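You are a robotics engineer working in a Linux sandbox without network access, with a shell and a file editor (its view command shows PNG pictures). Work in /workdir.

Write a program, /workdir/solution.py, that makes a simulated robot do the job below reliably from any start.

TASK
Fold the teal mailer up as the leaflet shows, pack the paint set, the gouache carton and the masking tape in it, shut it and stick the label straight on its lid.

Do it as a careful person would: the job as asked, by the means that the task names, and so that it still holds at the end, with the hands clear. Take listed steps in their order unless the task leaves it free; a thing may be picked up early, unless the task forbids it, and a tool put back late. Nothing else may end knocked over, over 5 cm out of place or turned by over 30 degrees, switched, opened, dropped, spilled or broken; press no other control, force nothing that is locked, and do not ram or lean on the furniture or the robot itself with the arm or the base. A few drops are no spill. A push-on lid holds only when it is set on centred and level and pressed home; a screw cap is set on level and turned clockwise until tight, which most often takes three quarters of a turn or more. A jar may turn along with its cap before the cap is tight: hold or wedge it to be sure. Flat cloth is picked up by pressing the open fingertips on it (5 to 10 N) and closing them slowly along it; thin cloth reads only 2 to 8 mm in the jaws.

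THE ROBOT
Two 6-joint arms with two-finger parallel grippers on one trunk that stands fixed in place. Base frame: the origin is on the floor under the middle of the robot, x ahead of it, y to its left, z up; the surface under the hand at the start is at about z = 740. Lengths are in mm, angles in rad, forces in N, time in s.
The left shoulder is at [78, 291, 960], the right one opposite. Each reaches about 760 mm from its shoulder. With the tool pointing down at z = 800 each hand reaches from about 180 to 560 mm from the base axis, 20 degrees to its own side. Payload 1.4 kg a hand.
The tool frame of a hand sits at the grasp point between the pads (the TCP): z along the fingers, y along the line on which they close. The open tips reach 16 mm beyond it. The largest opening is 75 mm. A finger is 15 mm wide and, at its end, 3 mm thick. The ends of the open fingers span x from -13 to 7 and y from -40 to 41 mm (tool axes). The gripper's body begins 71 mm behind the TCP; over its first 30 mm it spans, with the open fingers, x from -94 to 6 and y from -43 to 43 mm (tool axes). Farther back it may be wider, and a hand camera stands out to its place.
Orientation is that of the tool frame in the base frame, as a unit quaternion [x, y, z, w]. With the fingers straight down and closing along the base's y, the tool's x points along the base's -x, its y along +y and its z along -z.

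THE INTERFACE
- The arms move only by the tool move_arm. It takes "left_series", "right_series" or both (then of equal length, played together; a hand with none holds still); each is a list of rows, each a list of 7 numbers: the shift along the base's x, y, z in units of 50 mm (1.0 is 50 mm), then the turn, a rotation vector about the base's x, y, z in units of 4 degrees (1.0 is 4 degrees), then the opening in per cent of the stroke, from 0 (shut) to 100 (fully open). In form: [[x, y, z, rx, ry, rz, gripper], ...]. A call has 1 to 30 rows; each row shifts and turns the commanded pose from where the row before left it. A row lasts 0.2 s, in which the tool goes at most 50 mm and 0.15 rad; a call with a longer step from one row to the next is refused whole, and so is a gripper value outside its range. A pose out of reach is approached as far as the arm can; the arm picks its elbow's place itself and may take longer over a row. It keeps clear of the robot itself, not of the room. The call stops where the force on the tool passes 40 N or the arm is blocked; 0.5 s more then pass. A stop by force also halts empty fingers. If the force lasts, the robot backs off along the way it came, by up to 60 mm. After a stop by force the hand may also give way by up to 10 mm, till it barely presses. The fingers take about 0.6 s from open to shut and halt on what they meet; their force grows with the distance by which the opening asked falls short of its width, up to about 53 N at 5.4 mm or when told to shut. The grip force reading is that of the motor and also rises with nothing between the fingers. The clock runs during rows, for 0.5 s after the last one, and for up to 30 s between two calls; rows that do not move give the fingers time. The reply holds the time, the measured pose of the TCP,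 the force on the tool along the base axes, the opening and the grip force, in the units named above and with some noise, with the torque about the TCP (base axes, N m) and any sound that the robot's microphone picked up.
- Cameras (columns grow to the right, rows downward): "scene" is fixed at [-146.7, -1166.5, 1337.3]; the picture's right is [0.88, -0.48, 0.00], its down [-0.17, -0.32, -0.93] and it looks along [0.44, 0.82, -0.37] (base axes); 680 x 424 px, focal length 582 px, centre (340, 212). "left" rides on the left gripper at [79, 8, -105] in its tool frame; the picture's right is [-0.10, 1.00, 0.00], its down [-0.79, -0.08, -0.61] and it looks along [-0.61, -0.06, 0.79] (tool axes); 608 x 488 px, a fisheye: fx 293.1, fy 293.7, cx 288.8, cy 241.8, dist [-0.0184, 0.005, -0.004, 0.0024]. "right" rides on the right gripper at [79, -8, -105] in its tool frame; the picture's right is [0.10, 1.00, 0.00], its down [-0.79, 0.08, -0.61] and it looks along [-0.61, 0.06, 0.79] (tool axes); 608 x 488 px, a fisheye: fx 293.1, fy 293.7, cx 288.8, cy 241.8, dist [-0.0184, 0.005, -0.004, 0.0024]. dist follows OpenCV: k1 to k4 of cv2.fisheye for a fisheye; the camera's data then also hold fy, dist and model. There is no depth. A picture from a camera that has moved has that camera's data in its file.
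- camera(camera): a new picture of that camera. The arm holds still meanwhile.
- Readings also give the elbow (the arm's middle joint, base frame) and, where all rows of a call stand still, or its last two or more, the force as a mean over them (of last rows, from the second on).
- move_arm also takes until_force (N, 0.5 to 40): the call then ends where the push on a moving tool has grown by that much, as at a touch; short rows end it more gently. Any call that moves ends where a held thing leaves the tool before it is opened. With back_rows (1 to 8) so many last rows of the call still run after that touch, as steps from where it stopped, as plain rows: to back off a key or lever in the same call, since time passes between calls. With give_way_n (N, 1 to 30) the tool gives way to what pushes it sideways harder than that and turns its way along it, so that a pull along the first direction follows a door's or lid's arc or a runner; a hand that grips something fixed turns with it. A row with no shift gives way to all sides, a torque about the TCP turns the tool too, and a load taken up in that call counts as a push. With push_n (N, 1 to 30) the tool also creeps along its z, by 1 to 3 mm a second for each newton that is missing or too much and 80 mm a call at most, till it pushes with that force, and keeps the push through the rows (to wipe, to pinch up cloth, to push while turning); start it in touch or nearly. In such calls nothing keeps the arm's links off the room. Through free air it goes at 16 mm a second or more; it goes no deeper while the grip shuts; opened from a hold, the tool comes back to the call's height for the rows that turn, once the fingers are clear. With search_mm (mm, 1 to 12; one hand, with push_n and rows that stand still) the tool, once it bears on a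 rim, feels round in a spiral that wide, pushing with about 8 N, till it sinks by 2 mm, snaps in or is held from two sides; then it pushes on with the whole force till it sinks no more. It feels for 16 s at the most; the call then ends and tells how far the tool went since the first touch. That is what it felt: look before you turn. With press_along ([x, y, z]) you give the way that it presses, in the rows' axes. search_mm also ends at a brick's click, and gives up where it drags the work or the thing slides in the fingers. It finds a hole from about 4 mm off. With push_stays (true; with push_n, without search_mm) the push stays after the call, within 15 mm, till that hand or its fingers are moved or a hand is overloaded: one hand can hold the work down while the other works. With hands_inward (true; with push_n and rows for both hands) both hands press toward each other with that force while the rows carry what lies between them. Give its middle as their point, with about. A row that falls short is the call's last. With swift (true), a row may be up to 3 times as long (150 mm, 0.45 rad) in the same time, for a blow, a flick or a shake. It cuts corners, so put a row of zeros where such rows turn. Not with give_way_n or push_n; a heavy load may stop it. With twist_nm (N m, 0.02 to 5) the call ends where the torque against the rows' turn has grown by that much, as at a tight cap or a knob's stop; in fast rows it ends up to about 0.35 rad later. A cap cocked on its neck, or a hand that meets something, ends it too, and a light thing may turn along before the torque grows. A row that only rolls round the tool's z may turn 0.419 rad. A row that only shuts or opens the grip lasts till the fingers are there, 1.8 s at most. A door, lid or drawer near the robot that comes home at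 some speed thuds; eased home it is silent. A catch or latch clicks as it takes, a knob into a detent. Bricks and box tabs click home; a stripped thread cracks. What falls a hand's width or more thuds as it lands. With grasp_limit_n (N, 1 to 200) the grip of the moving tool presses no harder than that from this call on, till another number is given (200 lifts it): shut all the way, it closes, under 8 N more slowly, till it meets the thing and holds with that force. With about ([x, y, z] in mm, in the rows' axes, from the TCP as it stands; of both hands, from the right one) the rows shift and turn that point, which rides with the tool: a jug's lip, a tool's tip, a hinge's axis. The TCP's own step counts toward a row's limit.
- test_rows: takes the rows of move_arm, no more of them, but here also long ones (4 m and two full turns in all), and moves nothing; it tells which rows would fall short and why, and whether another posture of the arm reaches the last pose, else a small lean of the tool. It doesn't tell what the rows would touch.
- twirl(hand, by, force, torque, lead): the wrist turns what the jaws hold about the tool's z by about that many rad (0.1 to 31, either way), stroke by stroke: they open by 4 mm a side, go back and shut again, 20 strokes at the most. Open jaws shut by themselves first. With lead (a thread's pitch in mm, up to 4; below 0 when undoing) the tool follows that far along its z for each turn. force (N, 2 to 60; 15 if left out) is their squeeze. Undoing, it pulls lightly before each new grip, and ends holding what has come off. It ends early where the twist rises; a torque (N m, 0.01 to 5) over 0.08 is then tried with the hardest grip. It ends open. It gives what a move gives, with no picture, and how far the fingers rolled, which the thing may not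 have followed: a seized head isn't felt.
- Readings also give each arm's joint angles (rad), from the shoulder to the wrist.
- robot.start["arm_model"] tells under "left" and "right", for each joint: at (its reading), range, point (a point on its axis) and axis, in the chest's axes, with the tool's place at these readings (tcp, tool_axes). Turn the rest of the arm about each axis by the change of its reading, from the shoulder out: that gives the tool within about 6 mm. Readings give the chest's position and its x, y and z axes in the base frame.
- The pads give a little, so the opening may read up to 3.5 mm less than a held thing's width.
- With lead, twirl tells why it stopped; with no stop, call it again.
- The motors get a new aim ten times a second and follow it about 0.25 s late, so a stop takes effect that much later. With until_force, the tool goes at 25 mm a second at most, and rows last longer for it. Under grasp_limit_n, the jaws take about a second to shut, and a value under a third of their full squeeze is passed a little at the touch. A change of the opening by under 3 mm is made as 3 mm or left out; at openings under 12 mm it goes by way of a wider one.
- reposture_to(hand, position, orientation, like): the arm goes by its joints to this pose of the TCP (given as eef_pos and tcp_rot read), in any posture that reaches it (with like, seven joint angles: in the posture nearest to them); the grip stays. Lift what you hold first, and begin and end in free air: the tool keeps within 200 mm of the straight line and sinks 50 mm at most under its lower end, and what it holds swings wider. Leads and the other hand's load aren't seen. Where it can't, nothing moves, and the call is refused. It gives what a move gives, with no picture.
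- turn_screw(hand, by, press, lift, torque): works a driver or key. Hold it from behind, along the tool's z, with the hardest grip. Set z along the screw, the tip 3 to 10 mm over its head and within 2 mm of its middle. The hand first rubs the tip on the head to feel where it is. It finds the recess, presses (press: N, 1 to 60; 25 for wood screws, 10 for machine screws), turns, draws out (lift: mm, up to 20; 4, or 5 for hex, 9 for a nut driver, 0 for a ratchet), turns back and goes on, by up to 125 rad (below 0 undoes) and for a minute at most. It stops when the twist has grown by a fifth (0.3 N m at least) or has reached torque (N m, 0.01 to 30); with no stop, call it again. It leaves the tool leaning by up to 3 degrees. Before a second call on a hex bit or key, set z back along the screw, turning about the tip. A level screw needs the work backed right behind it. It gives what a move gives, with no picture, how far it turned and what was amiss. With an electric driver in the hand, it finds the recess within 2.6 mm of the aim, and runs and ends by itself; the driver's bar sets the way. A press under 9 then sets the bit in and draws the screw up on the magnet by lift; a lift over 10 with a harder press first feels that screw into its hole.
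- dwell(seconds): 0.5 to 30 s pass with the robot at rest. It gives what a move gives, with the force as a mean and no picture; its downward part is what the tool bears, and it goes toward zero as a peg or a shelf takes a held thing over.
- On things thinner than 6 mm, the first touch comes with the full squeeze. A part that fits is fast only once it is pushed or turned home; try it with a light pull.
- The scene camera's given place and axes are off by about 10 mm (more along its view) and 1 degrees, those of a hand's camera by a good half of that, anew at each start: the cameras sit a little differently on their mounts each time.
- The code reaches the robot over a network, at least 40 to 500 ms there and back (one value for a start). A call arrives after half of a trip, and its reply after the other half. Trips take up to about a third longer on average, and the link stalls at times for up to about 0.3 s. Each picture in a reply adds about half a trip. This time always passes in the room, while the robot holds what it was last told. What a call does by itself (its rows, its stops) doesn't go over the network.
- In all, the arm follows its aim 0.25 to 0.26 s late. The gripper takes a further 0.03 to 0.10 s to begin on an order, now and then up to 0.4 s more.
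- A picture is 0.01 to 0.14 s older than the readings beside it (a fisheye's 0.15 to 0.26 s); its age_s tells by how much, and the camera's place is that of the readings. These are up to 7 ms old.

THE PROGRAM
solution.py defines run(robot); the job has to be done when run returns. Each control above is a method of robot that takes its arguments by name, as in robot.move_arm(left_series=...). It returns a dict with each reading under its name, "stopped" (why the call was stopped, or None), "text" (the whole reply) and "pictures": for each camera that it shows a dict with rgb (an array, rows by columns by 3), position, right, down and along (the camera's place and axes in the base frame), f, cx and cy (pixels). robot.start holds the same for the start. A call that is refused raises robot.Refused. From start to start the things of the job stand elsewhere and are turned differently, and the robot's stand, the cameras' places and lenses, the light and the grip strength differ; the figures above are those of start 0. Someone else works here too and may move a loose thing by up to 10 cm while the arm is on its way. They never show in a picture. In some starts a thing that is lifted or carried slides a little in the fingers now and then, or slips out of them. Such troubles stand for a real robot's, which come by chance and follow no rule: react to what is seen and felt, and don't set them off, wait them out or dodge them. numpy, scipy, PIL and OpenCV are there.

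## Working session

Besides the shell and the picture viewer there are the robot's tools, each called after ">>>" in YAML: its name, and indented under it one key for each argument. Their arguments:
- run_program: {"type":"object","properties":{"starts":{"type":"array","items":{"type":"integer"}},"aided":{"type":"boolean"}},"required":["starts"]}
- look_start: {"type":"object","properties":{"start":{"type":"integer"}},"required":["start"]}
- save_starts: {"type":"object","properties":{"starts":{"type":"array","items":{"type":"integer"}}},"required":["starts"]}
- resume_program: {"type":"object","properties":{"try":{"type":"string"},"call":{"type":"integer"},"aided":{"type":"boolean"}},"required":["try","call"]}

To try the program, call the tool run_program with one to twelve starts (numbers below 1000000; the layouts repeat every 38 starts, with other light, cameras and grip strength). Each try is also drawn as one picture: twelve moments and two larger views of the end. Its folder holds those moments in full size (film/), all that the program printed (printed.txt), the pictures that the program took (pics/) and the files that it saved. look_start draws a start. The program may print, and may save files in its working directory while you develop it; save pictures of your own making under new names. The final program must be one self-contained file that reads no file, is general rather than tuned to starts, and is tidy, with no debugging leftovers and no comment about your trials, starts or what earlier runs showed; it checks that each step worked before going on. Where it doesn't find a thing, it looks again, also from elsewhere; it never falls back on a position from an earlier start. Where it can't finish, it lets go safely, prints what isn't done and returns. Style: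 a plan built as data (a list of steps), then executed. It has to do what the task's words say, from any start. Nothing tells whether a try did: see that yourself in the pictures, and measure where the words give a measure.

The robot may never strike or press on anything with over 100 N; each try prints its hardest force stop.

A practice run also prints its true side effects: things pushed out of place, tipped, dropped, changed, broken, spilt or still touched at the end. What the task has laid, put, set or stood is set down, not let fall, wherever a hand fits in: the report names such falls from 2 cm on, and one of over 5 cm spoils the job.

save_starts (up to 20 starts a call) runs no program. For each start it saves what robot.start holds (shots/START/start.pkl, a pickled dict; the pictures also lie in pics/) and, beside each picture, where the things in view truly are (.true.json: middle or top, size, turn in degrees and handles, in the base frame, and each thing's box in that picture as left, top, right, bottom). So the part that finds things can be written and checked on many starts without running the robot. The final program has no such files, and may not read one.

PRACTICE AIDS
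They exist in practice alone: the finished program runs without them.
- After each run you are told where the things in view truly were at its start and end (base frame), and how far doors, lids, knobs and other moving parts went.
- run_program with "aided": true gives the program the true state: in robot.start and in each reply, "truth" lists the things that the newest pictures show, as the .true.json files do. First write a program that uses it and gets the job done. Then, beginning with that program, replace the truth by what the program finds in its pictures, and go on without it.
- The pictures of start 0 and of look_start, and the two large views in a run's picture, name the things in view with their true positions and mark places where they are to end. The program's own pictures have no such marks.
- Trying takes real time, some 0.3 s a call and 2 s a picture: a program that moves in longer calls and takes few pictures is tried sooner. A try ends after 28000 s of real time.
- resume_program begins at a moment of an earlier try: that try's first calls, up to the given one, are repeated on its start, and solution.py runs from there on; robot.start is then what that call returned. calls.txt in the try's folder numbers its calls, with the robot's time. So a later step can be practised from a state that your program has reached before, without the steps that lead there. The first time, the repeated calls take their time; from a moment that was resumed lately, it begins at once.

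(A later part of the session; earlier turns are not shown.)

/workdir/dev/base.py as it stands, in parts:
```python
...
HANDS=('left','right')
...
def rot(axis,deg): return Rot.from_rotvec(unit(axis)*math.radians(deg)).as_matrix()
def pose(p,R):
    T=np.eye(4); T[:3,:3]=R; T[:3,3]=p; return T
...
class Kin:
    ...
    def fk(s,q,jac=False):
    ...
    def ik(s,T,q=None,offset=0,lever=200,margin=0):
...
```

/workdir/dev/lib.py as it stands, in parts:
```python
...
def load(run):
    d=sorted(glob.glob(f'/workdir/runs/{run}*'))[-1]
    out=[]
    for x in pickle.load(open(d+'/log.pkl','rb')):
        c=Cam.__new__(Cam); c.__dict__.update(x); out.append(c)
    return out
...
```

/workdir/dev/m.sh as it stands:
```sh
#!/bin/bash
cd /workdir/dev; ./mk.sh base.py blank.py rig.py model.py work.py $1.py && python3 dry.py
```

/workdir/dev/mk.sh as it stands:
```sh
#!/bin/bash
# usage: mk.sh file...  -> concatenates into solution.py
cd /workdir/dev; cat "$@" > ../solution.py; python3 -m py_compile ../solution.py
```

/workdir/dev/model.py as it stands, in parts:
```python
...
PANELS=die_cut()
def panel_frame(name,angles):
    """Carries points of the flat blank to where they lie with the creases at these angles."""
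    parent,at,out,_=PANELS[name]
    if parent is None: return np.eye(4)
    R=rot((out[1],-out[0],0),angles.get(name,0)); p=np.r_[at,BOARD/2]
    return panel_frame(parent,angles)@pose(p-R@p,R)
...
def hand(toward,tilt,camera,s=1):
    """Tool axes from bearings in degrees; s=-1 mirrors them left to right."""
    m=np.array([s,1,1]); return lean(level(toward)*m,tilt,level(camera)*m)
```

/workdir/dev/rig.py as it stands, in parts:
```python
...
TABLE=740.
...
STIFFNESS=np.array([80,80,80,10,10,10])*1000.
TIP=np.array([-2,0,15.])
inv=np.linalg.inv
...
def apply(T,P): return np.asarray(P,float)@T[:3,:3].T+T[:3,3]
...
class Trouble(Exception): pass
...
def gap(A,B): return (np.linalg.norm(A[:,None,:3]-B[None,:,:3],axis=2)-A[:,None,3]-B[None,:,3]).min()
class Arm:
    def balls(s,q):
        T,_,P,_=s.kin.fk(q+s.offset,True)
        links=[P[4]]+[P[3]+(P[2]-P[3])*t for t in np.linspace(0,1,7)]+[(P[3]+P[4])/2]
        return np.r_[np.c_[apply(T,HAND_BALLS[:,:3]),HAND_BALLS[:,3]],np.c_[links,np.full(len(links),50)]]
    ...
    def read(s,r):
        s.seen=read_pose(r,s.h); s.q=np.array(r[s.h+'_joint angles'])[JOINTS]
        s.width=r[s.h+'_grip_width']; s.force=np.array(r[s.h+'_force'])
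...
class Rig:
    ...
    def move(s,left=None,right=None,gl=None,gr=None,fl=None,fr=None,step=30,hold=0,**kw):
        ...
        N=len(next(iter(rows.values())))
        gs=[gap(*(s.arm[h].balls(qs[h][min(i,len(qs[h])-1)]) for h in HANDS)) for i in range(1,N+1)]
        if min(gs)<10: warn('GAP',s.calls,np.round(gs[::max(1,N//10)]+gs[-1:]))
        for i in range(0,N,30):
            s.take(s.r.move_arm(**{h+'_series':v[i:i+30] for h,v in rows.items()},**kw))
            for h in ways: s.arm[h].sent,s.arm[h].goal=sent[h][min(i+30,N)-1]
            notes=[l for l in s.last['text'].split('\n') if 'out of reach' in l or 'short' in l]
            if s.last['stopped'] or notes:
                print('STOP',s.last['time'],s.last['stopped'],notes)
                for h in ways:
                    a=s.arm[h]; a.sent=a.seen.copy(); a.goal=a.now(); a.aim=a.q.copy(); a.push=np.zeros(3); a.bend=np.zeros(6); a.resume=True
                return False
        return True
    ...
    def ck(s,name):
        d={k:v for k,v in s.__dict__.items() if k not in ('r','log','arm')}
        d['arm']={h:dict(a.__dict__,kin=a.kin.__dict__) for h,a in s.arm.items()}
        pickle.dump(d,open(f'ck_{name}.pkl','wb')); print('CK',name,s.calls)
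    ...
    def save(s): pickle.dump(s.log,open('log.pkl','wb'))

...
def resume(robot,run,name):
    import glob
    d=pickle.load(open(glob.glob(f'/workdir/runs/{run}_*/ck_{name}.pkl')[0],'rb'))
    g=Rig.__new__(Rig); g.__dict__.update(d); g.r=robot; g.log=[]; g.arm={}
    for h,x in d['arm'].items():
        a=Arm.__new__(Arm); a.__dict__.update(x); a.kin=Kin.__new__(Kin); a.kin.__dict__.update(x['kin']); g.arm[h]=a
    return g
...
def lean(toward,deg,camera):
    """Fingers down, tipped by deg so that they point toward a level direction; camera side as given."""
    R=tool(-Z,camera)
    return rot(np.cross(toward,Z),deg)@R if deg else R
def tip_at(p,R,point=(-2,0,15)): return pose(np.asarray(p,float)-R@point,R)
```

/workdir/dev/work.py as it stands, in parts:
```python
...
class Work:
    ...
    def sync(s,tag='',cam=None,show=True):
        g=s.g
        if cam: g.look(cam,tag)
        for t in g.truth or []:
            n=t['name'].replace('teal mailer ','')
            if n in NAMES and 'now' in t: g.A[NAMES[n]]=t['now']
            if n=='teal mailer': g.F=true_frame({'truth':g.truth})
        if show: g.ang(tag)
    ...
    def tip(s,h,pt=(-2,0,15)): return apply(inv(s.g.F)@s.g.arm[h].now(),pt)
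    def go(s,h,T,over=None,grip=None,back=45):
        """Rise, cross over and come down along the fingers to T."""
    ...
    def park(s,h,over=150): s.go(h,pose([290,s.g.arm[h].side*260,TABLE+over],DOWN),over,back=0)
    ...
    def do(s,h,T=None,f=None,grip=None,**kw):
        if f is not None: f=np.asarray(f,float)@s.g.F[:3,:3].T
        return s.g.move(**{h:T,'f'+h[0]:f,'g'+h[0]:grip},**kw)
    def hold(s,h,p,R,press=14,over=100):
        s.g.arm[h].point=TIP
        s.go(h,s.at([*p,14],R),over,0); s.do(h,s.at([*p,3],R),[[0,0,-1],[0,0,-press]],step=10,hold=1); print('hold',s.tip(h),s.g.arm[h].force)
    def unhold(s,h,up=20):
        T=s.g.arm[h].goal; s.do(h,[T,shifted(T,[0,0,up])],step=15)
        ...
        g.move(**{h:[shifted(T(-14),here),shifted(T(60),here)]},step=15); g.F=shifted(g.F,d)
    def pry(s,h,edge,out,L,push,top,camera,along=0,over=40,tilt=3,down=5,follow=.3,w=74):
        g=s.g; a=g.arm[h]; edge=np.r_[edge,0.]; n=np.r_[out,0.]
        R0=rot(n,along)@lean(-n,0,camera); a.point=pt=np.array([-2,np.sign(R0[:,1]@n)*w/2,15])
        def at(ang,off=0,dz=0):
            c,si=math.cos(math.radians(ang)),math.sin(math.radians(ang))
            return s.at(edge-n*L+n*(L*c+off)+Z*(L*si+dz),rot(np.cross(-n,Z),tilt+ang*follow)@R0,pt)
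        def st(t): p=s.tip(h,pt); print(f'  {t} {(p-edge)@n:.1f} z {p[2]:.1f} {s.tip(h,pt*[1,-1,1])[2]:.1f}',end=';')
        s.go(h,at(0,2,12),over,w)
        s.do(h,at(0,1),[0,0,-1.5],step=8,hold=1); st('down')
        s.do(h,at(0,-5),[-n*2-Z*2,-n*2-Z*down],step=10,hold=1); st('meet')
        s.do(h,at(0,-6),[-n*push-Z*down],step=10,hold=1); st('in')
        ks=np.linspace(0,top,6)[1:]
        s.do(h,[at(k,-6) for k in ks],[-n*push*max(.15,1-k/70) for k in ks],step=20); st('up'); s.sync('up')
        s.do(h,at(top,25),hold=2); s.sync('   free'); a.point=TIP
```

>>> resume_program:
  try: "028_start13"
  call: 50
  aided: true

```text
start 13: the program crashed; ended at 103 s after 11 calls; force stops 0; side effects: pc mailer lid is still touched; pc mailer right dust is still touched; picture: runs/032_start13/film.png
truly, at the start (base frame, mm): teal mailer middle [388.0, -89.0, 741.0], turned -87.0 degrees; paint set middle [575.0, 148.0, 750.0], turned 70.0 degrees; teal mailer inside top [392.0, -88.0, 743.0], turned -87.0 degrees; gouache carton middle [302.0, 331.0, 751.0], turned -3.0 degrees; masking tape middle [435.0, 272.0, 749.0], turned -115.0 degrees; label middle [300.0, -432.0, 815.0], turned -77.0 degrees; teal mailer right outer wall middle [394.0, -209.0, 741.0], turned to -0.0 degrees (shut 90.0, open 0.0); teal mailer right front ear middle [311.0, -208.0, 741.0], turned to -0.0 degrees (shut 90.0, open 0.0); teal mailer right wall top middle [396.0, -240.0, 741.0], turned to 0.0 degrees (shut 90.0, open 0.0); teal mailer front wall middle [304.0, -93.0, 741.0], turned to 0.0 degrees (shut 90.0, open 0.0); teal mailer right inner wall middle [398.0, -271.0, 741.0], turned to 0.0 degrees (shut 90.0, open 0.0); teal mailer right back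 ear middle [476.0, -199.0, 741.0], turned to 0.0 degrees (shut 90.0, open 0.0); teal mailer back wall middle [472.0, -84.0, 741.0], turned to -0.0 degrees (shut 90.0, open 0.0); teal mailer left front ear middle [299.0, 22.0, 741.0], turned to -0.0 degrees (shut 90.0, open 0.0); teal mailer left outer wall middle [381.0, 32.0, 741.0], turned to -0.0 degrees (shut 90.0, open 0.0); teal mailer right lid wing middle [561.0, -181.0, 741.0], turned to 0.0 degrees (shut 90.0, open 0.0)
truly, at the end (base frame, mm): teal mailer middle [359.0, -41.0, 742.0], turned -82.0 degrees; paint set middle [575.0, 148.0, 750.0], turned 70.0 degrees; teal mailer inside top [363.0, -40.0, 743.0], turned -82.0 degrees; gouache carton middle [302.0, 331.0, 751.0], turned -3.0 degrees; masking tape middle [435.0, 272.0, 749.0], turned -115.0 degrees; label middle [300.0, -432.0, 815.0], turned -77.0 degrees; teal mailer right lid wing middle [539.0, -119.0, 741.0], turned to -0.0 degrees (shut 90.0, open 0.0); teal mailer lid middle [524.0, -18.0, 741.0], turned to 0.0 degrees (shut 90.0, open 0.0); teal mailer left lid wing middle [511.0, 83.0, 742.0], turned to 0.1 degrees (shut 90.0, open 0.0); teal mailer right back ear middle [457.0, -143.0, 742.0], turned to 0.0 degrees (shut 90.0, open 0.0); teal mailer tuck flap middle [602.0, -7.0, 742.0], turned to 0.0 degrees (shut 90.0, open 0.0); teal mailer back wall middle [443.0, -29.0, 742.0], turned to -0.0 degrees (shut 90.0, open 0.0); teal mailer left back ear middle [425.0, 84.0, 742.0], turned to 0.1 degrees (shut 90.0, open 0.0); teal mailer right outer wall middle [376.0, -161.0, 742.0], turned to 0.0 degrees (shut 90.0, open 0.0); teal mailer right wall top middle [380.0, -191.0, 742.0], turned to 0.0 degrees (shut 90.0, open 0.0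); teal mailer left outer wall middle [342.0, 79.0, 742.0], turned to 0.0 degrees (shut 90.0, open 0.0)
truly, parts that move: teal mailer right outer wall turns from 90 (shut) to 0 (open) degrees: -0 at the start, -0 to -0 on the way, 0 at the end; teal mailer right front ear turns from 90 (shut) to 0 (open) degrees: -0 at the start, -0 to -0 on the way, 0 at the end; teal mailer right wall top turns from 90 (shut) to 0 (open) degrees: 0 at the start, 0 to 0 on the way, 0 at the end; teal mailer front wall turns from 90 (shut) to 0 (open) degrees: 0 at the start, 0 to 0 on the way, 0 at the end; teal mailer right inner wall turns from 90 (shut) to 0 (open) degrees: 0 at the start, 0 to 0 on the way, 0 at the end; teal mailer right back ear turns from 90 (shut) to 0 (open) degrees: 0 at the start, 0 to 0 on the way, 0 at the end; teal mailer back wall turns from 90 (shut) to 0 (open) degrees: -0 at the start, -0 to -0 on the way, -0 at the end; teal mailer left front ear turns from 90 (shut) to 0 (open) degrees: -0 at the start, -0 to -0 on the way, 0 at the end
hold [-46.2 164.1  -0.7] [-1.1  1.5 21.8]
held 90.4 @[348, -31, 742] -89 t0
  down 1.9 z 0.1 3.7 a=0.0 [1.9 2.9]
  meet -3.5 z -0.7 3.7 a=0.0 [3.4 7.7]
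  in -10.4 z 0.3 5.0 a=-0.0 [9.9 4.5]
  light -14.1 z 1.6 6.1 a=0.0 [4.6 1.2]
  3 -19.1 z 2.8 7.4 a=-0.0 [1.9 1.2]
Traceback (most recent call last):
  File "solution.py", line 440, in run
    pry2(w,'right',('wing',1),[120,146.5],[.859,-.512],44,10,[3,6,10,15,20,25,30,35,40,50],-Y*.859-X*.512)
    ~~~~^^^^^^^^^^^^^^^^^^^^^^^^^^^^^^^^^^^^^^^^^^^^^^^^^^^^^^^^^^^^^^^^^^^^^^^^^^^^^^^^^^^^^^^^^^^^^^^^^^
  File "solution.py", line 435, in pry2
    s.do(h,at(k,-6),-rad(k)*push+rad(k+90)*ft*min(1,k/19),step=20); st(k)
    ~~~~^^^^^^^^^^^^^^^^^^^^^^^^^^^^^^^^^^^^^^^^^^^^^^^^^^^^^^^^^^
  File "solution.py", line 390, in do
    return s.g.move(**{h:T,'f'+h[0]:f,'g'+h[0]:grip},**kw)
           ~~~~~~~~^^^^^^^^^^^^^^^^^^^^^^^^^^^^^^^^^^^^^^^
  File "solution.py", line 207, in move
    if e>3: raise Trouble(f'{h} hand cannot reach {T[:3,3].round()} {e:.0f} {q.round(2)}')
            ^^^^^^^^^^^^^^^^^^^^^^^^^^^^^^^^^^^^^^^^^^^^^^^^^^^^^^^^^^^^^^^^^^^^^^^^^^^^^^
<run_path>.Trouble: right hand cannot reach [ 535. -100.  761.] 4 [0.3 1.6 0.1 1.5 1.5 0.7]
```

```bash
cd /workdir/dev; cat > e15.py <<'E'
def pry2(w,h,name,edge,out,L,push,ks,camera,tilt=3,down=6,follow=0.,wd=74,ft=0,along=0,look=()):
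    s=w; g=s.g; a=g.arm[h]; edge=np.r_[edge,0.]; n=np.r_[out,0.]
    R0=rot(n,along)@lean(-n,0,camera); a.point=pt=np.array([-2,np.sign(R0[:,1]@n)*wd/2,15])
    rad=lambda k:n*math.cos(math.radians(k))+Z*math.sin(math.radians(k))
    def at(ang,off=0,dz=0): return s.at(edge-n*L+rad(ang)*(L+off)+Z*dz,rot(np.cross(-n,Z),tilt+ang*follow)@R0,pt)
    def st(t):
        p=s.tip(h,pt); s.sync(t,h if t in look else None,show=False); D=inv(F)@g.F; g.F=F
        print(f'  {t} {(p-edge)@n:.1f} z {p[2]:.1f} {s.tip(h,pt*[1,-1,1])[2]-p[2]:.1f} a={g.A.get(name,0):.1f}',(g.F[:3,:3].T@a.force)@np.c_[n,Z],'moved',apply(D,edge)[:2]-edge[:2])
    F=g.F.copy()
    s.go(h,at(0,2,12),40,wd)
    s.do(h,at(0,1),[0,0,-1.5],step=8,hold=1); st('down')
    s.do(h,at(0,-5),[-n*2-Z*2,-n*2-Z*down],step=10,hold=1); st('meet')
    s.do(h,at(0,-6),[-n*push-Z*down],step=10,hold=1); st('in')
    s.do(h,at(0,-6),[-n*push-Z*2],step=10,hold=1); st('light')
    for k in ks:
        s.do(h,at(k,-6),-rad(k)*push+rad(k+90)*ft*min(1,k/19),step=20); st(k)
    s.do(h,at(k,25),hold=2); s.sync('   free'); a.point=TIP
def run(robot):
    g=resume(robot,'028','start'); w=Work(g)
    w.hold('left',[-40,170],hand(30,28,225),20); w.do('left',f=[4.3,-2.5,-26]); w.sync('held','left'); print(w.tip('left'),g.arm['left'].force)
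    pry2(w,'right',('wing',1),[120,146.5],[.859,-.512],44,8,[3,6,10,15,20,25,30,35,40],-Y*.859-X*.512,look=('down','in','light',3,10,20))
    g.ck('wing'); g.save()
E
./m.sh e15
```

```text
dry ok 28
```

>>> resume_program:
  try: "028_start13"
  call: 50
  aided: true

```text
start 13: the program ran to its end; ended at 115 s after 27 calls; force stops 0; side effects: pc mailer lid is still touched; picture: runs/033_start13/film.png
truly, at the start (base frame, mm): teal mailer middle [388.0, -89.0, 741.0], turned -87.0 degrees; paint set middle [575.0, 148.0, 750.0], turned 70.0 degrees; teal mailer inside top [392.0, -88.0, 743.0], turned -87.0 degrees; gouache carton middle [302.0, 331.0, 751.0], turned -3.0 degrees; masking tape middle [435.0, 272.0, 749.0], turned -115.0 degrees; label middle [300.0, -432.0, 815.0], turned -77.0 degrees; teal mailer right outer wall middle [394.0, -209.0, 741.0], turned to -0.0 degrees (shut 90.0, open 0.0); teal mailer right front ear middle [311.0, -208.0, 741.0], turned to -0.0 degrees (shut 90.0, open 0.0); teal mailer right wall top middle [396.0, -240.0, 741.0], turned to 0.0 degrees (shut 90.0, open 0.0); teal mailer front wall middle [304.0, -93.0, 741.0], turned to 0.0 degrees (shut 90.0, open 0.0); teal mailer right inner wall middle [398.0, -271.0, 741.0], turned to 0.0 degrees (shut 90.0, open 0.0); teal mailer right back ear middle [476.0, -199.0, 741.0], turned to 0.0 degrees (shut 90.0, open 0.0); teal mailer back wall middle [472.0, -84.0, 741.0], turned to -0.0 degrees (shut 90.0, open 0.0); teal mailer left front ear middle [299.0, 22.0, 741.0], turned to -0.0 degrees (shut 90.0, open 0.0); teal mailer left outer wall middle [381.0, 32.0, 741.0], turned to -0.0 degrees (shut 90.0, open 0.0); teal mailer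 right lid wing middle [561.0, -181.0, 741.0], turned to 0.0 degrees (shut 90.0, open 0.0)
truly, at the end (base frame, mm): teal mailer middle [348.0, -31.0, 742.0], turned -88.0 degrees; paint set middle [575.0, 148.0, 750.0], turned 70.0 degrees; teal mailer inside top [352.0, -31.0, 743.0], turned -88.0 degrees; gouache carton middle [302.0, 331.0, 751.0], turned -3.0 degrees; masking tape middle [435.0, 272.0, 749.0], turned -115.0 degrees; label middle [300.0, -432.0, 815.0], turned -77.0 degrees; teal mailer lid middle [515.0, -27.0, 741.0], turned to 0.0 degrees (shut 90.0, open 0.0); teal mailer right lid wing middle [518.0, -129.0, 742.0], turned to 0.4 degrees (shut 90.0, open 0.0); teal mailer left lid wing middle [513.0, 75.0, 742.0], turned to 0.1 degrees (shut 90.0, open 0.0); teal mailer tuck flap middle [593.0, -25.0, 741.0], turned to 0.1 degrees (shut 90.0, open 0.0); teal mailer right back ear middle [434.0, -144.0, 742.0], turned to 0.0 degrees (shut 90.0, open 0.0); teal mailer back wall middle [432.0, -29.0, 741.0], turned to -0.0 degrees (shut 90.0, open 0.0); teal mailer left back ear middle [428.0, 86.0, 742.0], turned to 0.0 degrees (shut 90.0, open 0.0); teal mailer right outer wall middle [351.0, -152.0, 742.0], turned to 0.0 degrees (shut 90.0, open 0.0); teal mailer right wall top middle [352.0, -183.0, 742.0], turned to -0.0 degrees (shut 90.0, open 0.0); teal mailer left outer wall middle [345.0, 90.0, 742.0], turned to 0.0 degrees (shut 90.0, open 0.0)
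truly, parts that move: teal mailer right outer wall turns from 90 (shut) to 0 (open) degrees: -0 at the start, -0 to -0 on the way, 0 at the end; teal mailer right front ear turns from 90 (shut) to 0 (open) degrees: -0 at the start, -0 to -0 on the way, 0 at the end; teal mailer right wall top turns from 90 (shut) to 0 (open) degrees: 0 at the start, 0 to 0 on the way, -0 at the end; teal mailer front wall turns from 90 (shut) to 0 (open) degrees: 0 at the start, 0 to 0 on the way, 0 at the end; teal mailer right inner wall turns from 90 (shut) to 0 (open) degrees: 0 at the start, 0 to 0 on the way, 0 at the end; teal mailer right back ear turns from 90 (shut) to 0 (open) degrees: 0 at the start, 0 to 0 on the way, 0 at the end; teal mailer back wall turns from 90 (shut) to 0 (open) degrees: -0 at the start, -0 to -0 on the way, -0 at the end; teal mailer left front ear turns from 90 (shut) to 0 (open) degrees: -0 at the start, -0 to -0 on the way, 0 at the end
hold [-45.2 162.8  -1.6] [-0.9  1.1 19.7]
held 91.6 @[348, -31, 742] -89 t0
[-42.6 157.9  -4.2] [ 0.4  3.9 24.6]
  down 2.5 z 0.4 3.6 a=0.0 [-1.1  5.3] moved [ 0. -0.]
  meet -3.6 z -0.8 3.8 a=0.0 [2.  7.3] moved [ 0. -0.]
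  in -8.7 z 0.4 4.6 a=0.0 [8.2 4.1] moved [ 0. -0.]
  light -8.3 z 1.7 4.4 a=1.7 [10.6  0.8] moved [ 0. -0.]
  3 -8.5 z 1.5 4.7 a=0.4 [12.2  0.3] moved [ 0. -0.]
  6 -8.4 z 1.0 4.7 a=0.4 [ 6.3 -0.6] moved [ 0. -0.]
  10 -8.9 z 4.6 4.4 a=5.2 [10.4 -0.2] moved [ 0. -0.]
  15 -8.0 z 4.1 4.1 a=5.1 [9.5 0.8] moved [ 0. -0.]
  20 -8.0 z 4.2 4.0 a=4.9 [10.8  0.7] moved [ 0. -0.]
  25 -8.1 z 4.6 3.2 a=5.8 [ 7.8 -1.1] moved [ 0. -0.]
  30 -8.3 z 5.1 2.7 a=6.3 [ 8.5 -0.1] moved [ 0. -0.]
  35 -8.2 z 5.4 2.5 a=6.3 [ 8.1 -0.5] moved [ 0. -0.]
  40 -8.5 z 4.2 1.9 a=5.0 [12.2  0.1] moved [-2.6  2.1]
   free 114.9 @[348, -31, 742] -88 t0
CK wing 77
```

```bash
cd /workdir/dev; python3 - <<'E'
s=open('work.py').read()
i=s.index('    def pry(')
s=s[:i]+'''    def pry(s,h,name,edge,out,L,push,top,camera,tilt=3,down=6,follow=0.,wd=74,along=0,over=40,ft=0,gain=.8):
        g=s.g; a=g.arm[h]; edge=np.r_[edge,0.]; n=np.r_[out,0.]; F=g.F.copy()
        R0=rot(n,along)@lean(-n,0,camera); a.point=pt=np.array([-2,np.sign(R0[:,1]@n)*wd/2,15])
        rad=lambda k:n*math.cos(math.radians(k))+Z*math.sin(math.radians(k))
        def at(ang,off=0,dz=0): return s.at(edge-n*L+rad(ang)*(L+off)+Z*dz,rot(np.cross(-n,Z),tilt+ang*follow)@R0,pt)
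        def st(t):
            p=s.tip(h,pt); s.sync(show=False); g.F=F
            print(f'{t}: {(p-edge)@n:.1f} z{p[2]:.1f} a={g.A.get(name,0):.0f}',(g.F[:3,:3].T@a.force)@np.c_[n,Z],end='; '); return p
        s.go(h,at(0,2,12),over,wd)
        s.do(h,at(0,1),[0,0,-1.5],step=8,hold=1)
        s.do(h,at(0,-5),[-n*2-Z*2,-n*2-Z*down],step=10,hold=1); st('meet')
        s.do(h,at(0,-6),[-n*push-Z*down],step=10,hold=1); p0=st('in'); off=(p0-edge)@n; k=0
        for i in range(14):
            s.do(h,at(k+5,off*0-6),-rad(k)*push+rad(k+90)*ft,step=20); p=st(f'{ft:.1f}')-p0+n*L
            now=math.degrees(math.atan2(p[2],p@n)); 
            if np.hypot(p[2],p@n)<L-9: print('SLIP'); break
            if now<k+4: ft+=gain
            k=max(now,0)
            if k>top: break
        s.do(h,at(k,25),hold=2); s.sync('   free'); a.point=TIP
'''
open('work.py','w').write(s)
E
cat > e16.py <<'E'
def run(robot):
    g=resume(robot,'028','start'); w=Work(g)
    w.hold('left',[-40,170],hand(30,28,225),20); w.do('left',f=[4.3,-2.5,-24]); w.sync('held','left'); print(w.tip('left'),g.arm['left'].force)
    w.pry('right',('wing',1),[120,146.5],[.859,-.512],44,8,36,-Y*.859-X*.512)
    g.ck('wing')
    w.park('right'); w.unhold('left')
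    w.hold('left',[25,60],hand(-20,30,180),20); w.do('left',f=[0,-5,-27]); w.sync('held','left'); print(w.tip('left'),g.arm['left'].force)
    w.pry('right','front',[30,-111],[0,-1],54,11,36,X)
    g.ck('front'); g.save()
E
./m.sh e16
```

```text
GAP 74 [187. 170. 154. 138. 124. 110.  97.  83.  71.  62.  51.  43.  29.  18.   8.  -2. -16. -21. -23. -23.]
GAP 75 [-23. -20. -16. -16. -16.]
GAP 76 [-15. -14. -14. -14.]
GAP 77 [-20. -20. -20. -20.]
GAP 78 [-20. -20. -21. -21. -21.]
GAP 79 [-21. -22. -22.]
GAP 80 [-26. -26.]
GAP 81 [-29. -29.]
GAP 82 [-29. -29.]
GAP 83 [-30. -30.]
GAP 84 [-32. -32.]
GAP 85 [-33. -33.]
GAP 86 [-29. -25. -19. -19. -19. -19.]
dry ok 58
```

```bash
cd /workdir/dev; cat > off.py <<'E'
"""offline geometry helpers"""
for _f in ('base','blank','rig','model','work'): exec(open(f'/workdir/dev/{_f}.py').read())
import itertools
ST=pickle.load(open('/workdir/shots/13/start.pkl','rb'))
ARM={h:Arm(ST,h) for h in HANDS}
def frame(x,y,yaw=-90): return pose([x,y,TABLE],rot(Z,yaw))
def hand_points(w):
    P=[]
    for z,x0,t in zip(*[np.interp(np.linspace(15,-57,19),[-57,-40,-20,0,15],v) for v in ([-57,-40,-20,0,15],[-100,-58,-39,-20,-8],[22,16,9,5,3])]):
        for x in np.linspace(x0,5,max(3,int((5-x0)/8))):
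            for s in (1,-1): P+=[(x,s*w/2,z),(x,s*(w/2+t),z)]
    P+=[(x,y,z) for x in np.linspace(-94,6,9) for y in np.linspace(-43,43,7) for z in (-63,-90)]
    P+=[(-44+30*math.cos(a),30*math.sin(a),z) for a in np.arange(8)*math.pi/4 for z in (-110,-140,-170,-195)]
    P+=[(x,y,z) for x in (62,88) for y in (-22,0,22) for z in (-98,-130)]
    return np.array(P,float)
def panel_gap(P,angles,name):
    L=apply(inv(panel_frame(name,angles)),P); poly=np.array(PANELS[name][3],float)
    a=poly; d=np.roll(poly,-1,0)-a
    t=np.clip(((L[:,None,:2]-a)*d).sum(2)/(d*d).sum(1),0,1); e=np.linalg.norm(L[:,None,:2]-a-t[...,None]*d,axis=2).min(1)
    inside=np.array([cv2.pointPolygonTest(poly.astype(np.float32),(float(x),float(y)),False)>0 for x,y in L[:,:2]])
    e[inside]=0
    return np.hypot(e,np.maximum(np.abs(L[:,2]-1.5)-1.5,0))
def clear(T,w,angles,skip=10):
    """T: the tool in the mailer frame; gaps of the hand less its tips to every panel, and its lowest point"""
    H=hand_points(w); P=apply(T,H[H[:,2]<15-skip])
    d={n:panel_gap(P,angles,n).min() for n in PANELS}
    return {n:round(v) for n,v in sorted(d.items(),key=lambda t:t[1])[:4] if v<20}
def solve(h,T):
    a=ARM[h]; q,e=a.kin.ik(T,a.kin.at); return q,(np.min(np.minimum(q-a.kin.rng[:,0],a.kin.rng[:,1]-q)) if e<.5 else -1)
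def search(h,F,p,others,angles={},tilts=(0,15,30,45),pt=TIP,w=0,n=6,towards=range(0,360,20)):
    o=HANDS[h=='left']; B=[ARM[o].balls(solve(o,F@T)[0]) for T in others]; out=[]
    print('other margins',[round(solve(o,F@T)[1],2) for T in others])
    for tilt in tilts:
        for to in (towards if tilt else [0]):
            for cam in range(0,360,30):
                T=tip_at(p,hand(to,tilt,to+cam),pt); q,m=solve(h,F@T)
                if m<.12: continue
                out.append((round(min([gap(ARM[h].balls(q),b) for b in B]+[60])),round(m,2),(to,tilt,(to+cam)%360),T))
    for tilt in tilts:
        for g_,m,k,T in sorted([x for x in out if x[2][1]==tilt],key=lambda x:-x[0]-10*min(x[1],.5))[:n]: print(g_,m,k,clear(T,w,angles))
E
cat > /tmp/a.py <<'E'
exec(open('/workdir/dev/off.py').read())
F=frame(348,-31)
for cam in (X,-X):
  R=lean(Y,10,cam); pt=[-2,np.sign(R[:,1]@-Y)*20,15]
  print(cam); search('left',F,[10,10,3],[tip_at([30,-111,0],R,pt),tip_at([30,-95,40],R,pt)],tilts=(30,45),n=4)
E
time python3 /tmp/a.py
```

```text
[1. 0. 0.]
other margins [np.float64(0.92), np.float64(0.99)]
40 0.4 (300, 30, 330) {'base': 2, 'back': 14, 'lid': 17}
34 0.64 (320, 30, 320) {'base': 3, 'back': 13, ('back ear', -1): 13, 'lid': 15}
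35 0.23 (340, 30, 340) {'base': 3, ('back ear', -1): 13, ('outer', -1): 13, 'back': 15}
31 0.3 (300, 30, 300) {'base': 3, 'back': 11, 'lid': 13}
60 0.63 (320, 45, 320) {'base': 0, 'back': 0, 'lid': 0, ('back ear', -1): 0}
60 0.24 (320, 45, 350) {'base': 0, 'back': 0, ('outer', -1): 0, ('back ear', -1): 1}
49 0.28 (340, 45, 340) {'base': 0, 'back': 0, ('outer', -1): 0, ('back ear', -1): 0}
41 0.5 (320, 45, 260) {'base': 0, 'lid': 1, 'back': 5}
[-1. -0. -0.]
other margins [-1, -1]
60 0.58 (320, 30, 230) {'base': 8}
60 0.96 (340, 30, 220) {'base': 7}
59 0.61 (320, 30, 200) {'base': 7}
53 1.14 (0, 30, 240) {'base': 7}
60 0.93 (0, 45, 210) {'base': 3, ('outer', -1): 17}
60 0.91 (0, 45, 240) {'base': 3}
60 0.63 (320, 45, 320) {'base': 0, 'back': 0, 'lid': 0, ('back ear', -1): 0}
60 0.54 (320, 45, 200) {'base': 3}
real	0m2.527s
user	0m2.675s
sys	0m0.044s
```

```bash
cd /workdir/dev; cat > e16.py <<'E'
def run(robot):
    g=resume(robot,'028','start'); w=Work(g)
    w.hold('left',[-40,170],hand(30,28,225),20); w.do('left',f=[4.3,-2.5,-24]); w.sync('held','left'); print(w.tip('left'),g.arm['left'].force)
    w.pry('right',('wing',1),[120,146.5],[.859,-.512],44,8,36,-Y*.859-X*.512)
    g.ck('wing')
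    w.park('right'); w.unhold('left')
    w.hold('left',[10,10],hand(320,28,310),20); w.do('left',f=[0,-5,-27]); w.sync('held','left'); print(w.tip('left'),g.arm['left'].force)
    w.pry('right','front',[30,-111],[0,-1],54,11,36,X,tilt=9,wd=40)
    g.ck('front'); g.save()
E
./m.sh e16
```

```text
GAP 76 [9. 7. 7. 7.]
GAP 77 [2. 2. 2. 2.]
GAP 78 [2. 2. 1. 1. 1.]
GAP 79 [2. 2. 2.]
GAP 80 [6. 6.]
GAP 81 [7. 7.]
GAP 82 [7. 7.]
GAP 83 [8. 8.]
GAP 84 [9. 9.]
GAP 85 [9. 9.]
GAP 86 [8. 8.]
dry ok 60
```

>>> resume_program:
  try: "028_start13"
  call: 50
  aided: true

```text
start 13: the program ran to its end; ended at 152 s after 50 calls; force stops 0; side effects: pc mailer is still touched; picture: runs/034_start13/film.png
truly, at the start (base frame, mm): teal mailer middle [388.0, -89.0, 741.0], turned -87.0 degrees; paint set middle [575.0, 148.0, 750.0], turned 70.0 degrees; teal mailer inside top [392.0, -88.0, 743.0], turned -87.0 degrees; gouache carton middle [302.0, 331.0, 751.0], turned -3.0 degrees; masking tape middle [435.0, 272.0, 749.0], turned -115.0 degrees; label middle [300.0, -432.0, 815.0], turned -77.0 degrees; teal mailer right outer wall middle [394.0, -209.0, 741.0], turned to -0.0 degrees (shut 90.0, open 0.0); teal mailer right front ear middle [311.0, -208.0, 741.0], turned to -0.0 degrees (shut 90.0, open 0.0); teal mailer right wall top middle [396.0, -240.0, 741.0], turned to 0.0 degrees (shut 90.0, open 0.0); teal mailer front wall middle [304.0, -93.0, 741.0], turned to 0.0 degrees (shut 90.0, open 0.0); teal mailer right inner wall middle [398.0, -271.0, 741.0], turned to 0.0 degrees (shut 90.0, open 0.0); teal mailer right back ear middle [476.0, -199.0, 741.0], turned to 0.0 degrees (shut 90.0, open 0.0); teal mailer back wall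 middle [472.0, -84.0, 741.0], turned to -0.0 degrees (shut 90.0, open 0.0); teal mailer left front ear middle [299.0, 22.0, 741.0], turned to -0.0 degrees (shut 90.0, open 0.0); teal mailer left outer wall middle [381.0, 32.0, 741.0], turned to -0.0 degrees (shut 90.0, open 0.0); teal mailer right lid wing middle [561.0, -181.0, 741.0], turned to 0.0 degrees (shut 90.0, open 0.0)
truly, at the end (base frame, mm): teal mailer middle [349.0, -32.0, 741.0], turned -88.0 degrees; paint set middle [575.0, 148.0, 750.0], turned 70.0 degrees; teal mailer inside top [353.0, -31.0, 743.0], turned -88.0 degrees; gouache carton middle [302.0, 331.0, 751.0], turned -3.0 degrees; masking tape middle [435.0, 272.0, 749.0], turned -115.0 degrees; label middle [300.0, -432.0, 815.0], turned -77.0 degrees; teal mailer back wall middle [433.0, -29.0, 741.0], turned to -0.0 degrees (shut 90.0, open 0.0); teal mailer front wall middle [265.0, -34.0, 742.0], turned to 0.0 degrees (shut 90.0, open 0.0); teal mailer right outer wall middle [352.0, -153.0, 742.0], turned to 0.0 degrees (shut 90.0, open 0.0); teal mailer left outer wall middle [345.0, 89.0, 742.0], turned to 0.0 degrees (shut 90.0, open 0.0); teal mailer right back ear middle [434.0, -144.0, 742.0], turned to 0.0 degrees (shut 90.0, open 0.0); teal mailer left back ear middle [428.0, 85.0, 742.0], turned to 0.0 degrees (shut 90.0, open 0.0); teal mailer right front ear middle [269.0, -148.0, 742.0], turned to 0.0 degrees (shut 90.0, open 0.0); teal mailer right wall top middle [353.0, -183.0, 742.0], turned to -0.0 degrees (shut 90.0, open 0.0); teal mailer lid middle [515.0, -27.0, 742.0], turned to 0.0 degrees (shut 90.0, open 0.0); teal mailer left front ear middle [263.0, 81.0, 742.0], turned to 0.0 degrees (shut 90.0, open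 0.0)
truly, parts that move: teal mailer right outer wall turns from 90 (shut) to 0 (open) degrees: -0 at the start, -0 to -0 on the way, 0 at the end; teal mailer right front ear turns from 90 (shut) to 0 (open) degrees: -0 at the start, -0 to -0 on the way, 0 at the end; teal mailer right wall top turns from 90 (shut) to 0 (open) degrees: 0 at the start, 0 to 0 on the way, -0 at the end; teal mailer front wall turns from 90 (shut) to 0 (open) degrees: 0 at the start, 0 to 0 on the way, 0 at the end; teal mailer right inner wall turns from 90 (shut) to 0 (open) degrees: 0 at the start, 0 to 0 on the way, -0 at the end; teal mailer right back ear turns from 90 (shut) to 0 (open) degrees: 0 at the start, 0 to 0 on the way, 0 at the end; teal mailer back wall turns from 90 (shut) to 0 (open) degrees: -0 at the start, -0 to -0 on the way, -0 at the end; teal mailer left front ear turns from 90 (shut) to 0 (open) degrees: -0 at the start, -0 to -0 on the way, 0 at the end
right hand out of reach, approached as far as the arm can: row 1 (row 1: the arm would meet the other arm; short by 21.0 mm and 0.052 rad)']
1.6: -8.9 z129.3 a=0 [ 1.1 -0.4]; STOP 141.8 None ['right hand out of reach, approached as far as the arm can: row 1 (row 1: the arm would meet the other arm; short by 21.0 mm and 0.052 rad)']
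2.4: -8.9 z129.3 a=0 [0.2 0.2]; STOP 142.8 None ['right hand out of reach, approached as far as the arm can: row 1 (row 1: the arm would meet the other arm; short by 20.0 mm and 0.052 rad)']
3.2: -8.9 z129.3 a=0 [1.1 0.6]; STOP 143.7 None ['right hand out of reach, approached as far as the arm can: row 1 (row 1: the arm would meet the other arm; short by 20.0 mm and 0.052 rad)']
4.0: -8.9 z129.3 a=0 [ 0.4 -0.5]; STOP 144.6 None ['right hand out of reach, approached as far as the arm can: row 1 (row 1: the arm would meet the other arm; short by 20.0 mm and 0.052 rad)']
4.8: -8.9 z129.3 a=0 [0.6 0.2]; STOP 145.6 None ['right hand out of reach, approached as far as the arm can: row 1 (row 1: the arm would meet the other arm; short by 19.0 mm and 0.052 rad)']
5.6: -8.9 z129.3 a=0 [ 0.1 -0.4]; STOP 146.5 None ['right hand out of reach, approached as far as the arm can: row 1 (row 1: the arm would meet the other arm; short by 20.0 mm and 0.052 rad)']
6.4: -8.9 z129.3 a=0 [-0.8 -0.5]; STOP 147.4 None ['right hand out of reach, approached as far as the arm can: row 1 (row 1: the arm would meet the other arm; short by 20.0 mm and 0.052 rad)']
7.2: -8.9 z129.3 a=0 [ 0.3 -0.4]; STOP 148.3 None ['right hand out of reach, approached as far as the arm can: row 1 (row 1: the arm would meet the other arm; short by 20.0 mm and 0.052 rad)']
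8.0: -8.9 z129.3 a=0 [-0.2  0.5]; STOP 149.3 None ['right hand out of reach, approached as far as the arm can: row 1 (row 1: the arm would meet the other arm; short by 20.0 mm and 0.052 rad)']
8.8: -8.9 z129.3 a=0 [ 0.2 -0.4]; STOP 150.2 None ['right hand out of reach, approached as far as the arm can: row 1 (row 1: the arm would meet the other arm; short by 20.0 mm and 0.052 rad)']
9.6: -8.9 z129.3 a=0 [0.5 0.5]; STOP 151.1 None ['right hand out of reach, approached as far as the arm can: row 1 (row 1: the arm would meet the other arm; short by 19.0 mm and 0.07 rad)']
10.4: -8.9 z129.3 a=0 [ 0.2 -1. ]; STOP 152.1 None ['right hand out of reach, approached as far as the arm can: row 1 (row 1: the arm would meet the other arm; short by 30.0 mm and 0.052 rad)']
   free 152.1 @[349, -32, 741] -88 t0
CK front 100
```

```bash
cd /workdir; cut -c1-900 runs/034*/printed.txt | head -12
```

```text
hold [-46.7 163.8  -1.9] [-2.7  2.2 20.5]
held 91.5 @[348, -31, 742] -89 t0
[-41.5 158.4  -3. ] [ 3.6  3.2 23.2]
meet: -4.2 z-0.3 a=0 [2.6 7.1]; in: -8.8 z1.0 a=0 [8.7 4.9]; 0.0: -8.6 z4.6 a=4 [ 7.6 -1.1]; 0.0: -8.5 z4.6 a=6 [13.1  0.1]; 0.8: -9.1 z9.4 a=11 [ 3.3 -1.3]; 0.8: -8.6 z7.3 a=10 [ 9.7 -0.2]; 1.6: -9.3 z8.5 a=10 [ 1.7 -0.9]; 2.4: -10.5 z11.5 a=14 [ 2.2 -1.3]; 2.4: -10.1 z12.4 a=16 [7.2 0.1]; 3.2: -11.6 z15.9 a=22 [10.3 -1.2]; 3.2: -11.3 z17.1 a=25 [10.6  0.6]; 4.0: -12.8 z18.6 a=25 [9.5 0.5]; 4.8: -68.4 z31.1 a=7 [ 1.9 -0.8]; SLIP
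   free 113.4 @[348, -31, 742] -88 t0 rlw=7
CK wing 72
hold [ 4.4  7.8 -0.4] [-0.1 -0.5 19.4]
held 130.3 @[349, -32, 741] -88 t0
[ 2.2  1.5 -2.3] [ 5.  -2.  25.7]
STOP 134.4 None ['right hand out of reach, approached as far as the arm can: row 14 (row 14: the arm would meet the other arm; short by 8.0 mm and 0.052 rad)']
STOP 135.3 None ['right hand out of reach, approached as far as the arm can: row 1 (row 1: the arm would meet the other arm; short by 12.0 mm and 0.035 rad)']
STOP 136.2 None ['right hand out of reach, approached as far as the arm can: row 1 (row 1: the arm would meet the other arm; short by 10.0 mm and 0.017 rad)']
```

```bash
cd /workdir/dev; cat > /tmp/a.py <<'E'
exec(open('/workdir/dev/off.py').read())
F=frame(348,-31)
def tab(h,p,tilt,tos):
  print(p,tilt)
  for to in tos: print(' ',to,[c for c in range(0,360,15) if solve(h,F@tip_at(p,hand(to,tilt,c)))[1]>.1])
tab('right',[110,-95,0],45,(180,160,140))
tab('right',[60,-50,45],40,(140,110,90))
tab('right',[110,95,0],45,(180,200))
tab('right',[60,50,60],45,(200,220,240))
tab('right',[112,-78,0],3,(180,))
tab('right',[112,78,0],3,(180,))
E
time python3 /tmp/a.py; python3 - <<'E'
import pickle,numpy as np
s=pickle.load(open('/workdir/shots/13/start.pkl','rb'))
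print(np.round(s['arm_model']['right']['range'],2))
E
```

```text
[110, -95, 0] 45
  180 [0, 15, 30, 45, 165, 180, 195, 210, 225, 240, 255, 270, 285, 300, 315, 330, 345]
  160 [180, 195, 210, 225, 240, 255, 270, 285, 300, 315, 330]
  140 []
[60, -50, 45] 40
  140 [0, 15, 30, 45, 60, 195, 210, 225, 240, 255, 270, 285, 300, 315, 330, 345]
  110 [0, 15, 30, 45, 60, 75, 210, 225, 240, 255, 270, 285, 300, 315, 330, 345]
  90 [0, 15, 30, 45, 60, 75, 210, 225, 240, 255, 270, 285, 300, 315, 330, 345]
[110, 95, 0] 45
  180 [0, 15, 30, 165, 180, 195, 210, 225, 240, 255, 270, 285, 300, 315, 330, 345]
  200 [0, 15, 165, 180, 195, 210, 225, 240, 255, 270, 285, 300, 315, 330, 345]
[60, 50, 60] 45
  200 [0, 15, 30, 165, 180, 195, 210, 225, 240, 255, 270, 285, 300, 315, 330, 345]
  220 [0, 15, 30, 165, 180, 195, 210, 225, 240, 255, 270, 285, 300, 315, 330, 345]
  240 []
[112, -78, 0] 3
  180 [0, 15, 30, 45, 60, 195, 210, 225, 240, 255, 270, 285, 300, 315, 330, 345]
[112, 78, 0] 3
  180 [0, 15, 30, 45, 180, 195, 210, 225, 240, 255, 270, 285, 300, 315, 330, 345]
[[-2.58  3.02]
 [-1.54  2.06]
 [ 0.    0.  ]
 [ 0.03  3.05]
 [-1.54  1.54]
 [ 0.03  3.11]
 [-2.06  2.06]]
real	0m0.929s
user	0m0.978s
sys	0m0.061s
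```

```bash
cd /workdir/dev; python3 - <<'E'
s=open('work.py').read()
s=s.replace("if now<k+4: ft+=gain","if now<k+4: ft=min(ft+gain,push*.5)")
s=s.replace("""            print(f'{t}: {(p-edge)@n:.1f} z{p[2]:.1f} a={g.A.get(name,0):.0f}',(g.F[:3,:3].T@a.force)@np.c_[n,Z],end='; '); return p""",
"""            print(f'{t}: {(p-edge)@n:.1f} z{p[2]:.1f} a={g.A.get(name,0):.0f}',end='; '); return p""")
s+='''    def spring(s,h):
        """The arm's stiffness at the working point, in the mailer's axes."""
        a=s.g.arm[h]; T,J,_,_=a.kin.fk(a.q+a.offset,True)
        Jp=s.g.F[:3,:3].T@(J[:3]+np.cross(J[3:].T,T[:3,:3]@a.point).T)
        return inv(Jp@np.diag(1/STIFFNESS)@Jp.T)
    def stroke(s,h,way,f=0,fmax=12,tol=2,name=None,down=0,last=4):
        """way: (point, axes, push direction) in the mailer's frame."""
        a=s.g.arm[h]; side=np.zeros(3); F=s.g.F.copy()
        for i,(p,R,d) in enumerate(way):
            for _ in range(last if i==len(way)-1 else 2):
                s.do(h,s.at(p,R,a.point),f*d+side-Z*down,step=20)
                e=np.asarray(p)-s.tip(h,a.point); s.sync(show=False); s.g.F=F
                print(f'{f:.1f}',e.round(0),f'a={s.g.A.get(name,0):.0f}',end='; ')
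                if down: e[2]=0
                if abs(e@d)<tol and i==len(way)-1: break
                df=s.spring(h)@e; f=np.clip(f+.9*(e@d)*(d@s.spring(h)@d),0,fmax); side=np.clip(side+.3*(df-d*(df@d)),-3,3)
                if e@d<8 and i<len(way)-1: break
        print(); return f
'''
open('work.py','w').write(s)
s=open('rig.py').read()
s=s.replace("print('STOP',s.last['time'],s.last['stopped'],notes)","print('STOP',s.last['time'],s.last['stopped'],notes); s.stops=getattr(s,'stops',0)+1\n                if s.stops>2: raise Trouble('stops')")
open('rig.py','w').write(s)
E
cat > e17.py <<'E'
def crease(name,th,x,r,off=-3):
    """a point off the outer face of the front or back wall, and the way that folds it"""
    sy=-1 if name=='front' else 1; P=panel_frame(name,{name:th})
    return apply(P,[x,sy*(56.5+r),off]),P[:3,2]
def run(robot):
    g=resume(robot,'028','start'); w=Work(g)
    w.hold('left',[-15,0],hand(340,28,300),16); w.do('left',f=[2,0,-22]); w.sync('held','left'); print(w.tip('left'),g.arm['left'].force)
    w.pry('right',('front ear',1),[141.9,-78],[1,0],52,6,42,-Y,tilt=4,wd=60,down=5,gain=.6,ft=.5)
    g.ck('ear')
    R=hand(180,33,195)
    w.go('right',w.at([152,-95,8],R),50,0); w.do('right',w.at([145,-95,2],R),[0,0,-1],step=10,hold=1); w.sync('down','right')
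    w.stroke('right',[([x,-95,2],R,-X) for x in (115,95,78)],down=1,name='front',fmax=6); w.sync('in','right')
    way=[]
    for th,az,cam,x in ((15,180,195,78),(35,170,195,75),(55,150,200,70),(75,130,205,65),(92,120,210,65),(108,120,210,65)):
        p,d=crease('front',th,x,40,-5); way.append((p,hand(az,33,cam),d))
    w.stroke('right',way,f=3,name='front'); w.sync('up','right')
    w.do('right',w.at(crease('front',60,65,45,-5)[0],way[-1][1]),hold=2); w.sync('free','right')
    g.ck('front'); g.save()
E
./m.sh e17
```

```text
dry ok 43
```

>>> resume_program:
  try: "028_start13"
  call: 50
  aided: true

```text
start 13: the program crashed; ended at 128 s after 36 calls; force stops 2, the hardest at 40 N; side effects: none; picture: runs/035_start13/film.png
truly, at the start (base frame, mm): teal mailer middle [388.0, -89.0, 741.0], turned -87.0 degrees; paint set middle [575.0, 148.0, 750.0], turned 70.0 degrees; teal mailer inside top [392.0, -88.0, 743.0], turned -87.0 degrees; gouache carton middle [302.0, 331.0, 751.0], turned -3.0 degrees; masking tape middle [435.0, 272.0, 749.0], turned -115.0 degrees; label middle [300.0, -432.0, 815.0], turned -77.0 degrees; teal mailer right outer wall middle [394.0, -209.0, 741.0], turned to -0.0 degrees (shut 90.0, open 0.0); teal mailer right front ear middle [311.0, -208.0, 741.0], turned to -0.0 degrees (shut 90.0, open 0.0); teal mailer right wall top middle [396.0, -240.0, 741.0], turned to 0.0 degrees (shut 90.0, open 0.0); teal mailer front wall middle [304.0, -93.0, 741.0], turned to 0.0 degrees (shut 90.0, open 0.0); teal mailer right inner wall middle [398.0, -271.0, 741.0], turned to 0.0 degrees (shut 90.0, open 0.0); teal mailer right back ear middle [476.0, -199.0, 741.0], turned to 0.0 degrees (shut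 90.0, open 0.0); teal mailer back wall middle [472.0, -84.0, 741.0], turned to -0.0 degrees (shut 90.0, open 0.0); teal mailer left front ear middle [299.0, 22.0, 741.0], turned to -0.0 degrees (shut 90.0, open 0.0); teal mailer left outer wall middle [381.0, 32.0, 741.0], turned to -0.0 degrees (shut 90.0, open 0.0); teal mailer right lid wing middle [561.0, -181.0, 741.0], turned to 0.0 degrees (shut 90.0, open 0.0)
truly, at the end (base frame, mm): teal mailer middle [367.0, 17.0, 742.0], turned -100.0 degrees; paint set middle [577.0, 150.0, 750.0], turned 73.0 degrees; teal mailer inside top [371.0, 17.0, 743.0], turned -100.0 degrees; gouache carton middle [302.0, 331.0, 751.0], turned -3.0 degrees; masking tape middle [435.0, 272.0, 749.0], turned -115.0 degrees; label middle [300.0, -432.0, 815.0], turned -77.0 degrees; teal mailer right front ear middle [267.0, -80.0, 750.0], turned to 19.9 degrees (shut 90.0, open 0.0); teal mailer front wall middle [285.0, 31.0, 742.0], turned to -0.0 degrees (shut 90.0, open 0.0); teal mailer right wall top middle [342.0, -132.0, 742.0], turned to 0.0 degrees (shut 90.0, open 0.0); teal mailer right inner wall middle [337.0, -162.0, 742.0], turned to 0.0 degrees (shut 90.0, open 0.0); teal mailer right outer wall middle [347.0, -102.0, 742.0], turned to -0.0 degrees (shut 90.0, open 0.0); teal mailer back wall middle [450.0, 3.0, 742.0], turned to -0.0 degrees (shut 90.0, open 0.0); teal mailer right back ear middle [430.0, -110.0, 742.0], turned to 0.0 degrees (shut 90.0, open 0.0); teal mailer left outer wall middle [388.0, 137.0, 742.0], turned to -0.0 degrees (shut 90.0, open 0.0); teal mailer left front ear middle [305.0, 144.0, 742.0], turned to 0.0 degrees (shut 90.0, open 0.0); teal mailer left back ear middle [468.0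, 117.0, 742.0], turned to 0.0 degrees (shut 90.0, open 0.0)
truly, parts that move: teal mailer right outer wall turns from 90 (shut) to 0 (open) degrees: -0 at the start, -0 to -0 on the way, -0 at the end; teal mailer right front ear turns from 90 (shut) to 0 (open) degrees: -0 at the start, -0 to 45.6 on the way, 19.9 at the end; teal mailer right wall top turns from 90 (shut) to 0 (open) degrees: 0 at the start, 0 to 0 on the way, 0 at the end; teal mailer front wall turns from 90 (shut) to 0 (open) degrees: 0 at the start, 0 to 0.1 on the way, -0 at the end; teal mailer right inner wall turns from 90 (shut) to 0 (open) degrees: 0 at the start, 0 to 0 on the way, 0 at the end; teal mailer right back ear turns from 90 (shut) to 0 (open) degrees: 0 at the start, 0 to 0 on the way, 0 at the end; teal mailer back wall turns from 90 (shut) to 0 (open) degrees: -0 at the start, -0 to -0 on the way, -0 at the end; teal mailer left front ear turns from 90 (shut) to 0 (open) degrees: -0 at the start, -0 to -0 on the way, 0 at the end
hold [-20.2  -3.9   0.6] [-1.1  1.4 17.1]
held 90.7 @[348, -31, 741] -89 t0
[-20.   -4.   -0.6] [ 0.5  1.  21.5]
meet: -3.1 z-0.2 a=-0; in: -4.6 z0.2 a=0; 0.5: -5.0 z4.9 a=5; 0.5: -5.2 z8.1 a=8; 1.1: -5.5 z11.8 a=12; 1.7: -6.6 z15.7 a=17; 1.7: -8.3 z19.5 a=21; 1.7: -9.4 z22.6 a=25; 2.3: -11.4 z26.4 a=30; 2.3: -11.8 z27.8 a=31; 2.9: -14.3 z30.9 a=36; 2.9: -15.4 z33.1 a=38; 3.0: -16.7 z34.9 a=41; 3.0: -19.9 z38.2 a=46;    free 111.8 @[348, -31, 741] -89 t0 rfe=18
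CK ear 73
STOP 118.6 stopped in row 2 (right hand): the force on the tool passed its limit at 40 N (the readings are from after the stop); the commanded pose is now the measured one []
down 118.6 @[348, -31, 741] -89 t0 rfe=18
STOP 120.1 stopped in row 2 (right hand): the force on the tool passed its limit at 40 N (the readings are from after the stop); the commanded pose is now the measured one []
0.0 [-27.  -1.  -1.] a=0; 6.0 [ 6. -3. -2.] a=-0; 0.0 [-9. -6. -1.] a=-0; 6.0 [ 6. -4. -3.] a=-0; 0.0 [-8. -4. -1.] a=-0; 6.0 [ 7. -3. -3.] a=-0; 0.0 [ 2. -3. -1.] a=-0; 0.0 [ 2. -2. -2.] a=-0; 
in 127.8 @[367, 17, 742] -100 t0 rfe=20
Traceback (most recent call last):
  File "solution.py", line 462, in run
    w.stroke('right',way,f=3,name='front'); w.sync('up','right')
    ~~~~~~~~^^^^^^^^^^^^^^^^^^^^^^^^^^^^^^
  File "solution.py", line 439, in stroke
    s.do(h,s.at(p,R,a.point),f*d+side-Z*down,step=20)
    ~~~~^^^^^^^^^^^^^^^^^^^^^^^^^^^^^^^^^^^^^^^^^^^^^
  File "solution.py", line 391, in do
    return s.g.move(**{h:T,'f'+h[0]:f,'g'+h[0]:grip},**kw)
           ~~~~~~~~^^^^^^^^^^^^^^^^^^^^^^^^^^^^^^^^^^^^^^^
  File "solution.py", line 207, in move
    if e>3: raise Trouble(f'{h} hand cannot reach {T[:3,3].round()} {e:.0f} {q.round(2)}')
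            ^^^^^^^^^^^^^^^^^^^^^^^^^^^^^^^^^^^^^^^^^^^^^^^^^^^^^^^^^^^^^^^^^^^^^^^^^^^^^^
<run_path>.Trouble: right hand cannot reach [256. -49. 759.] 9 [ 0.6  0.5  2.7 -0.4  1.1  2.1]
```

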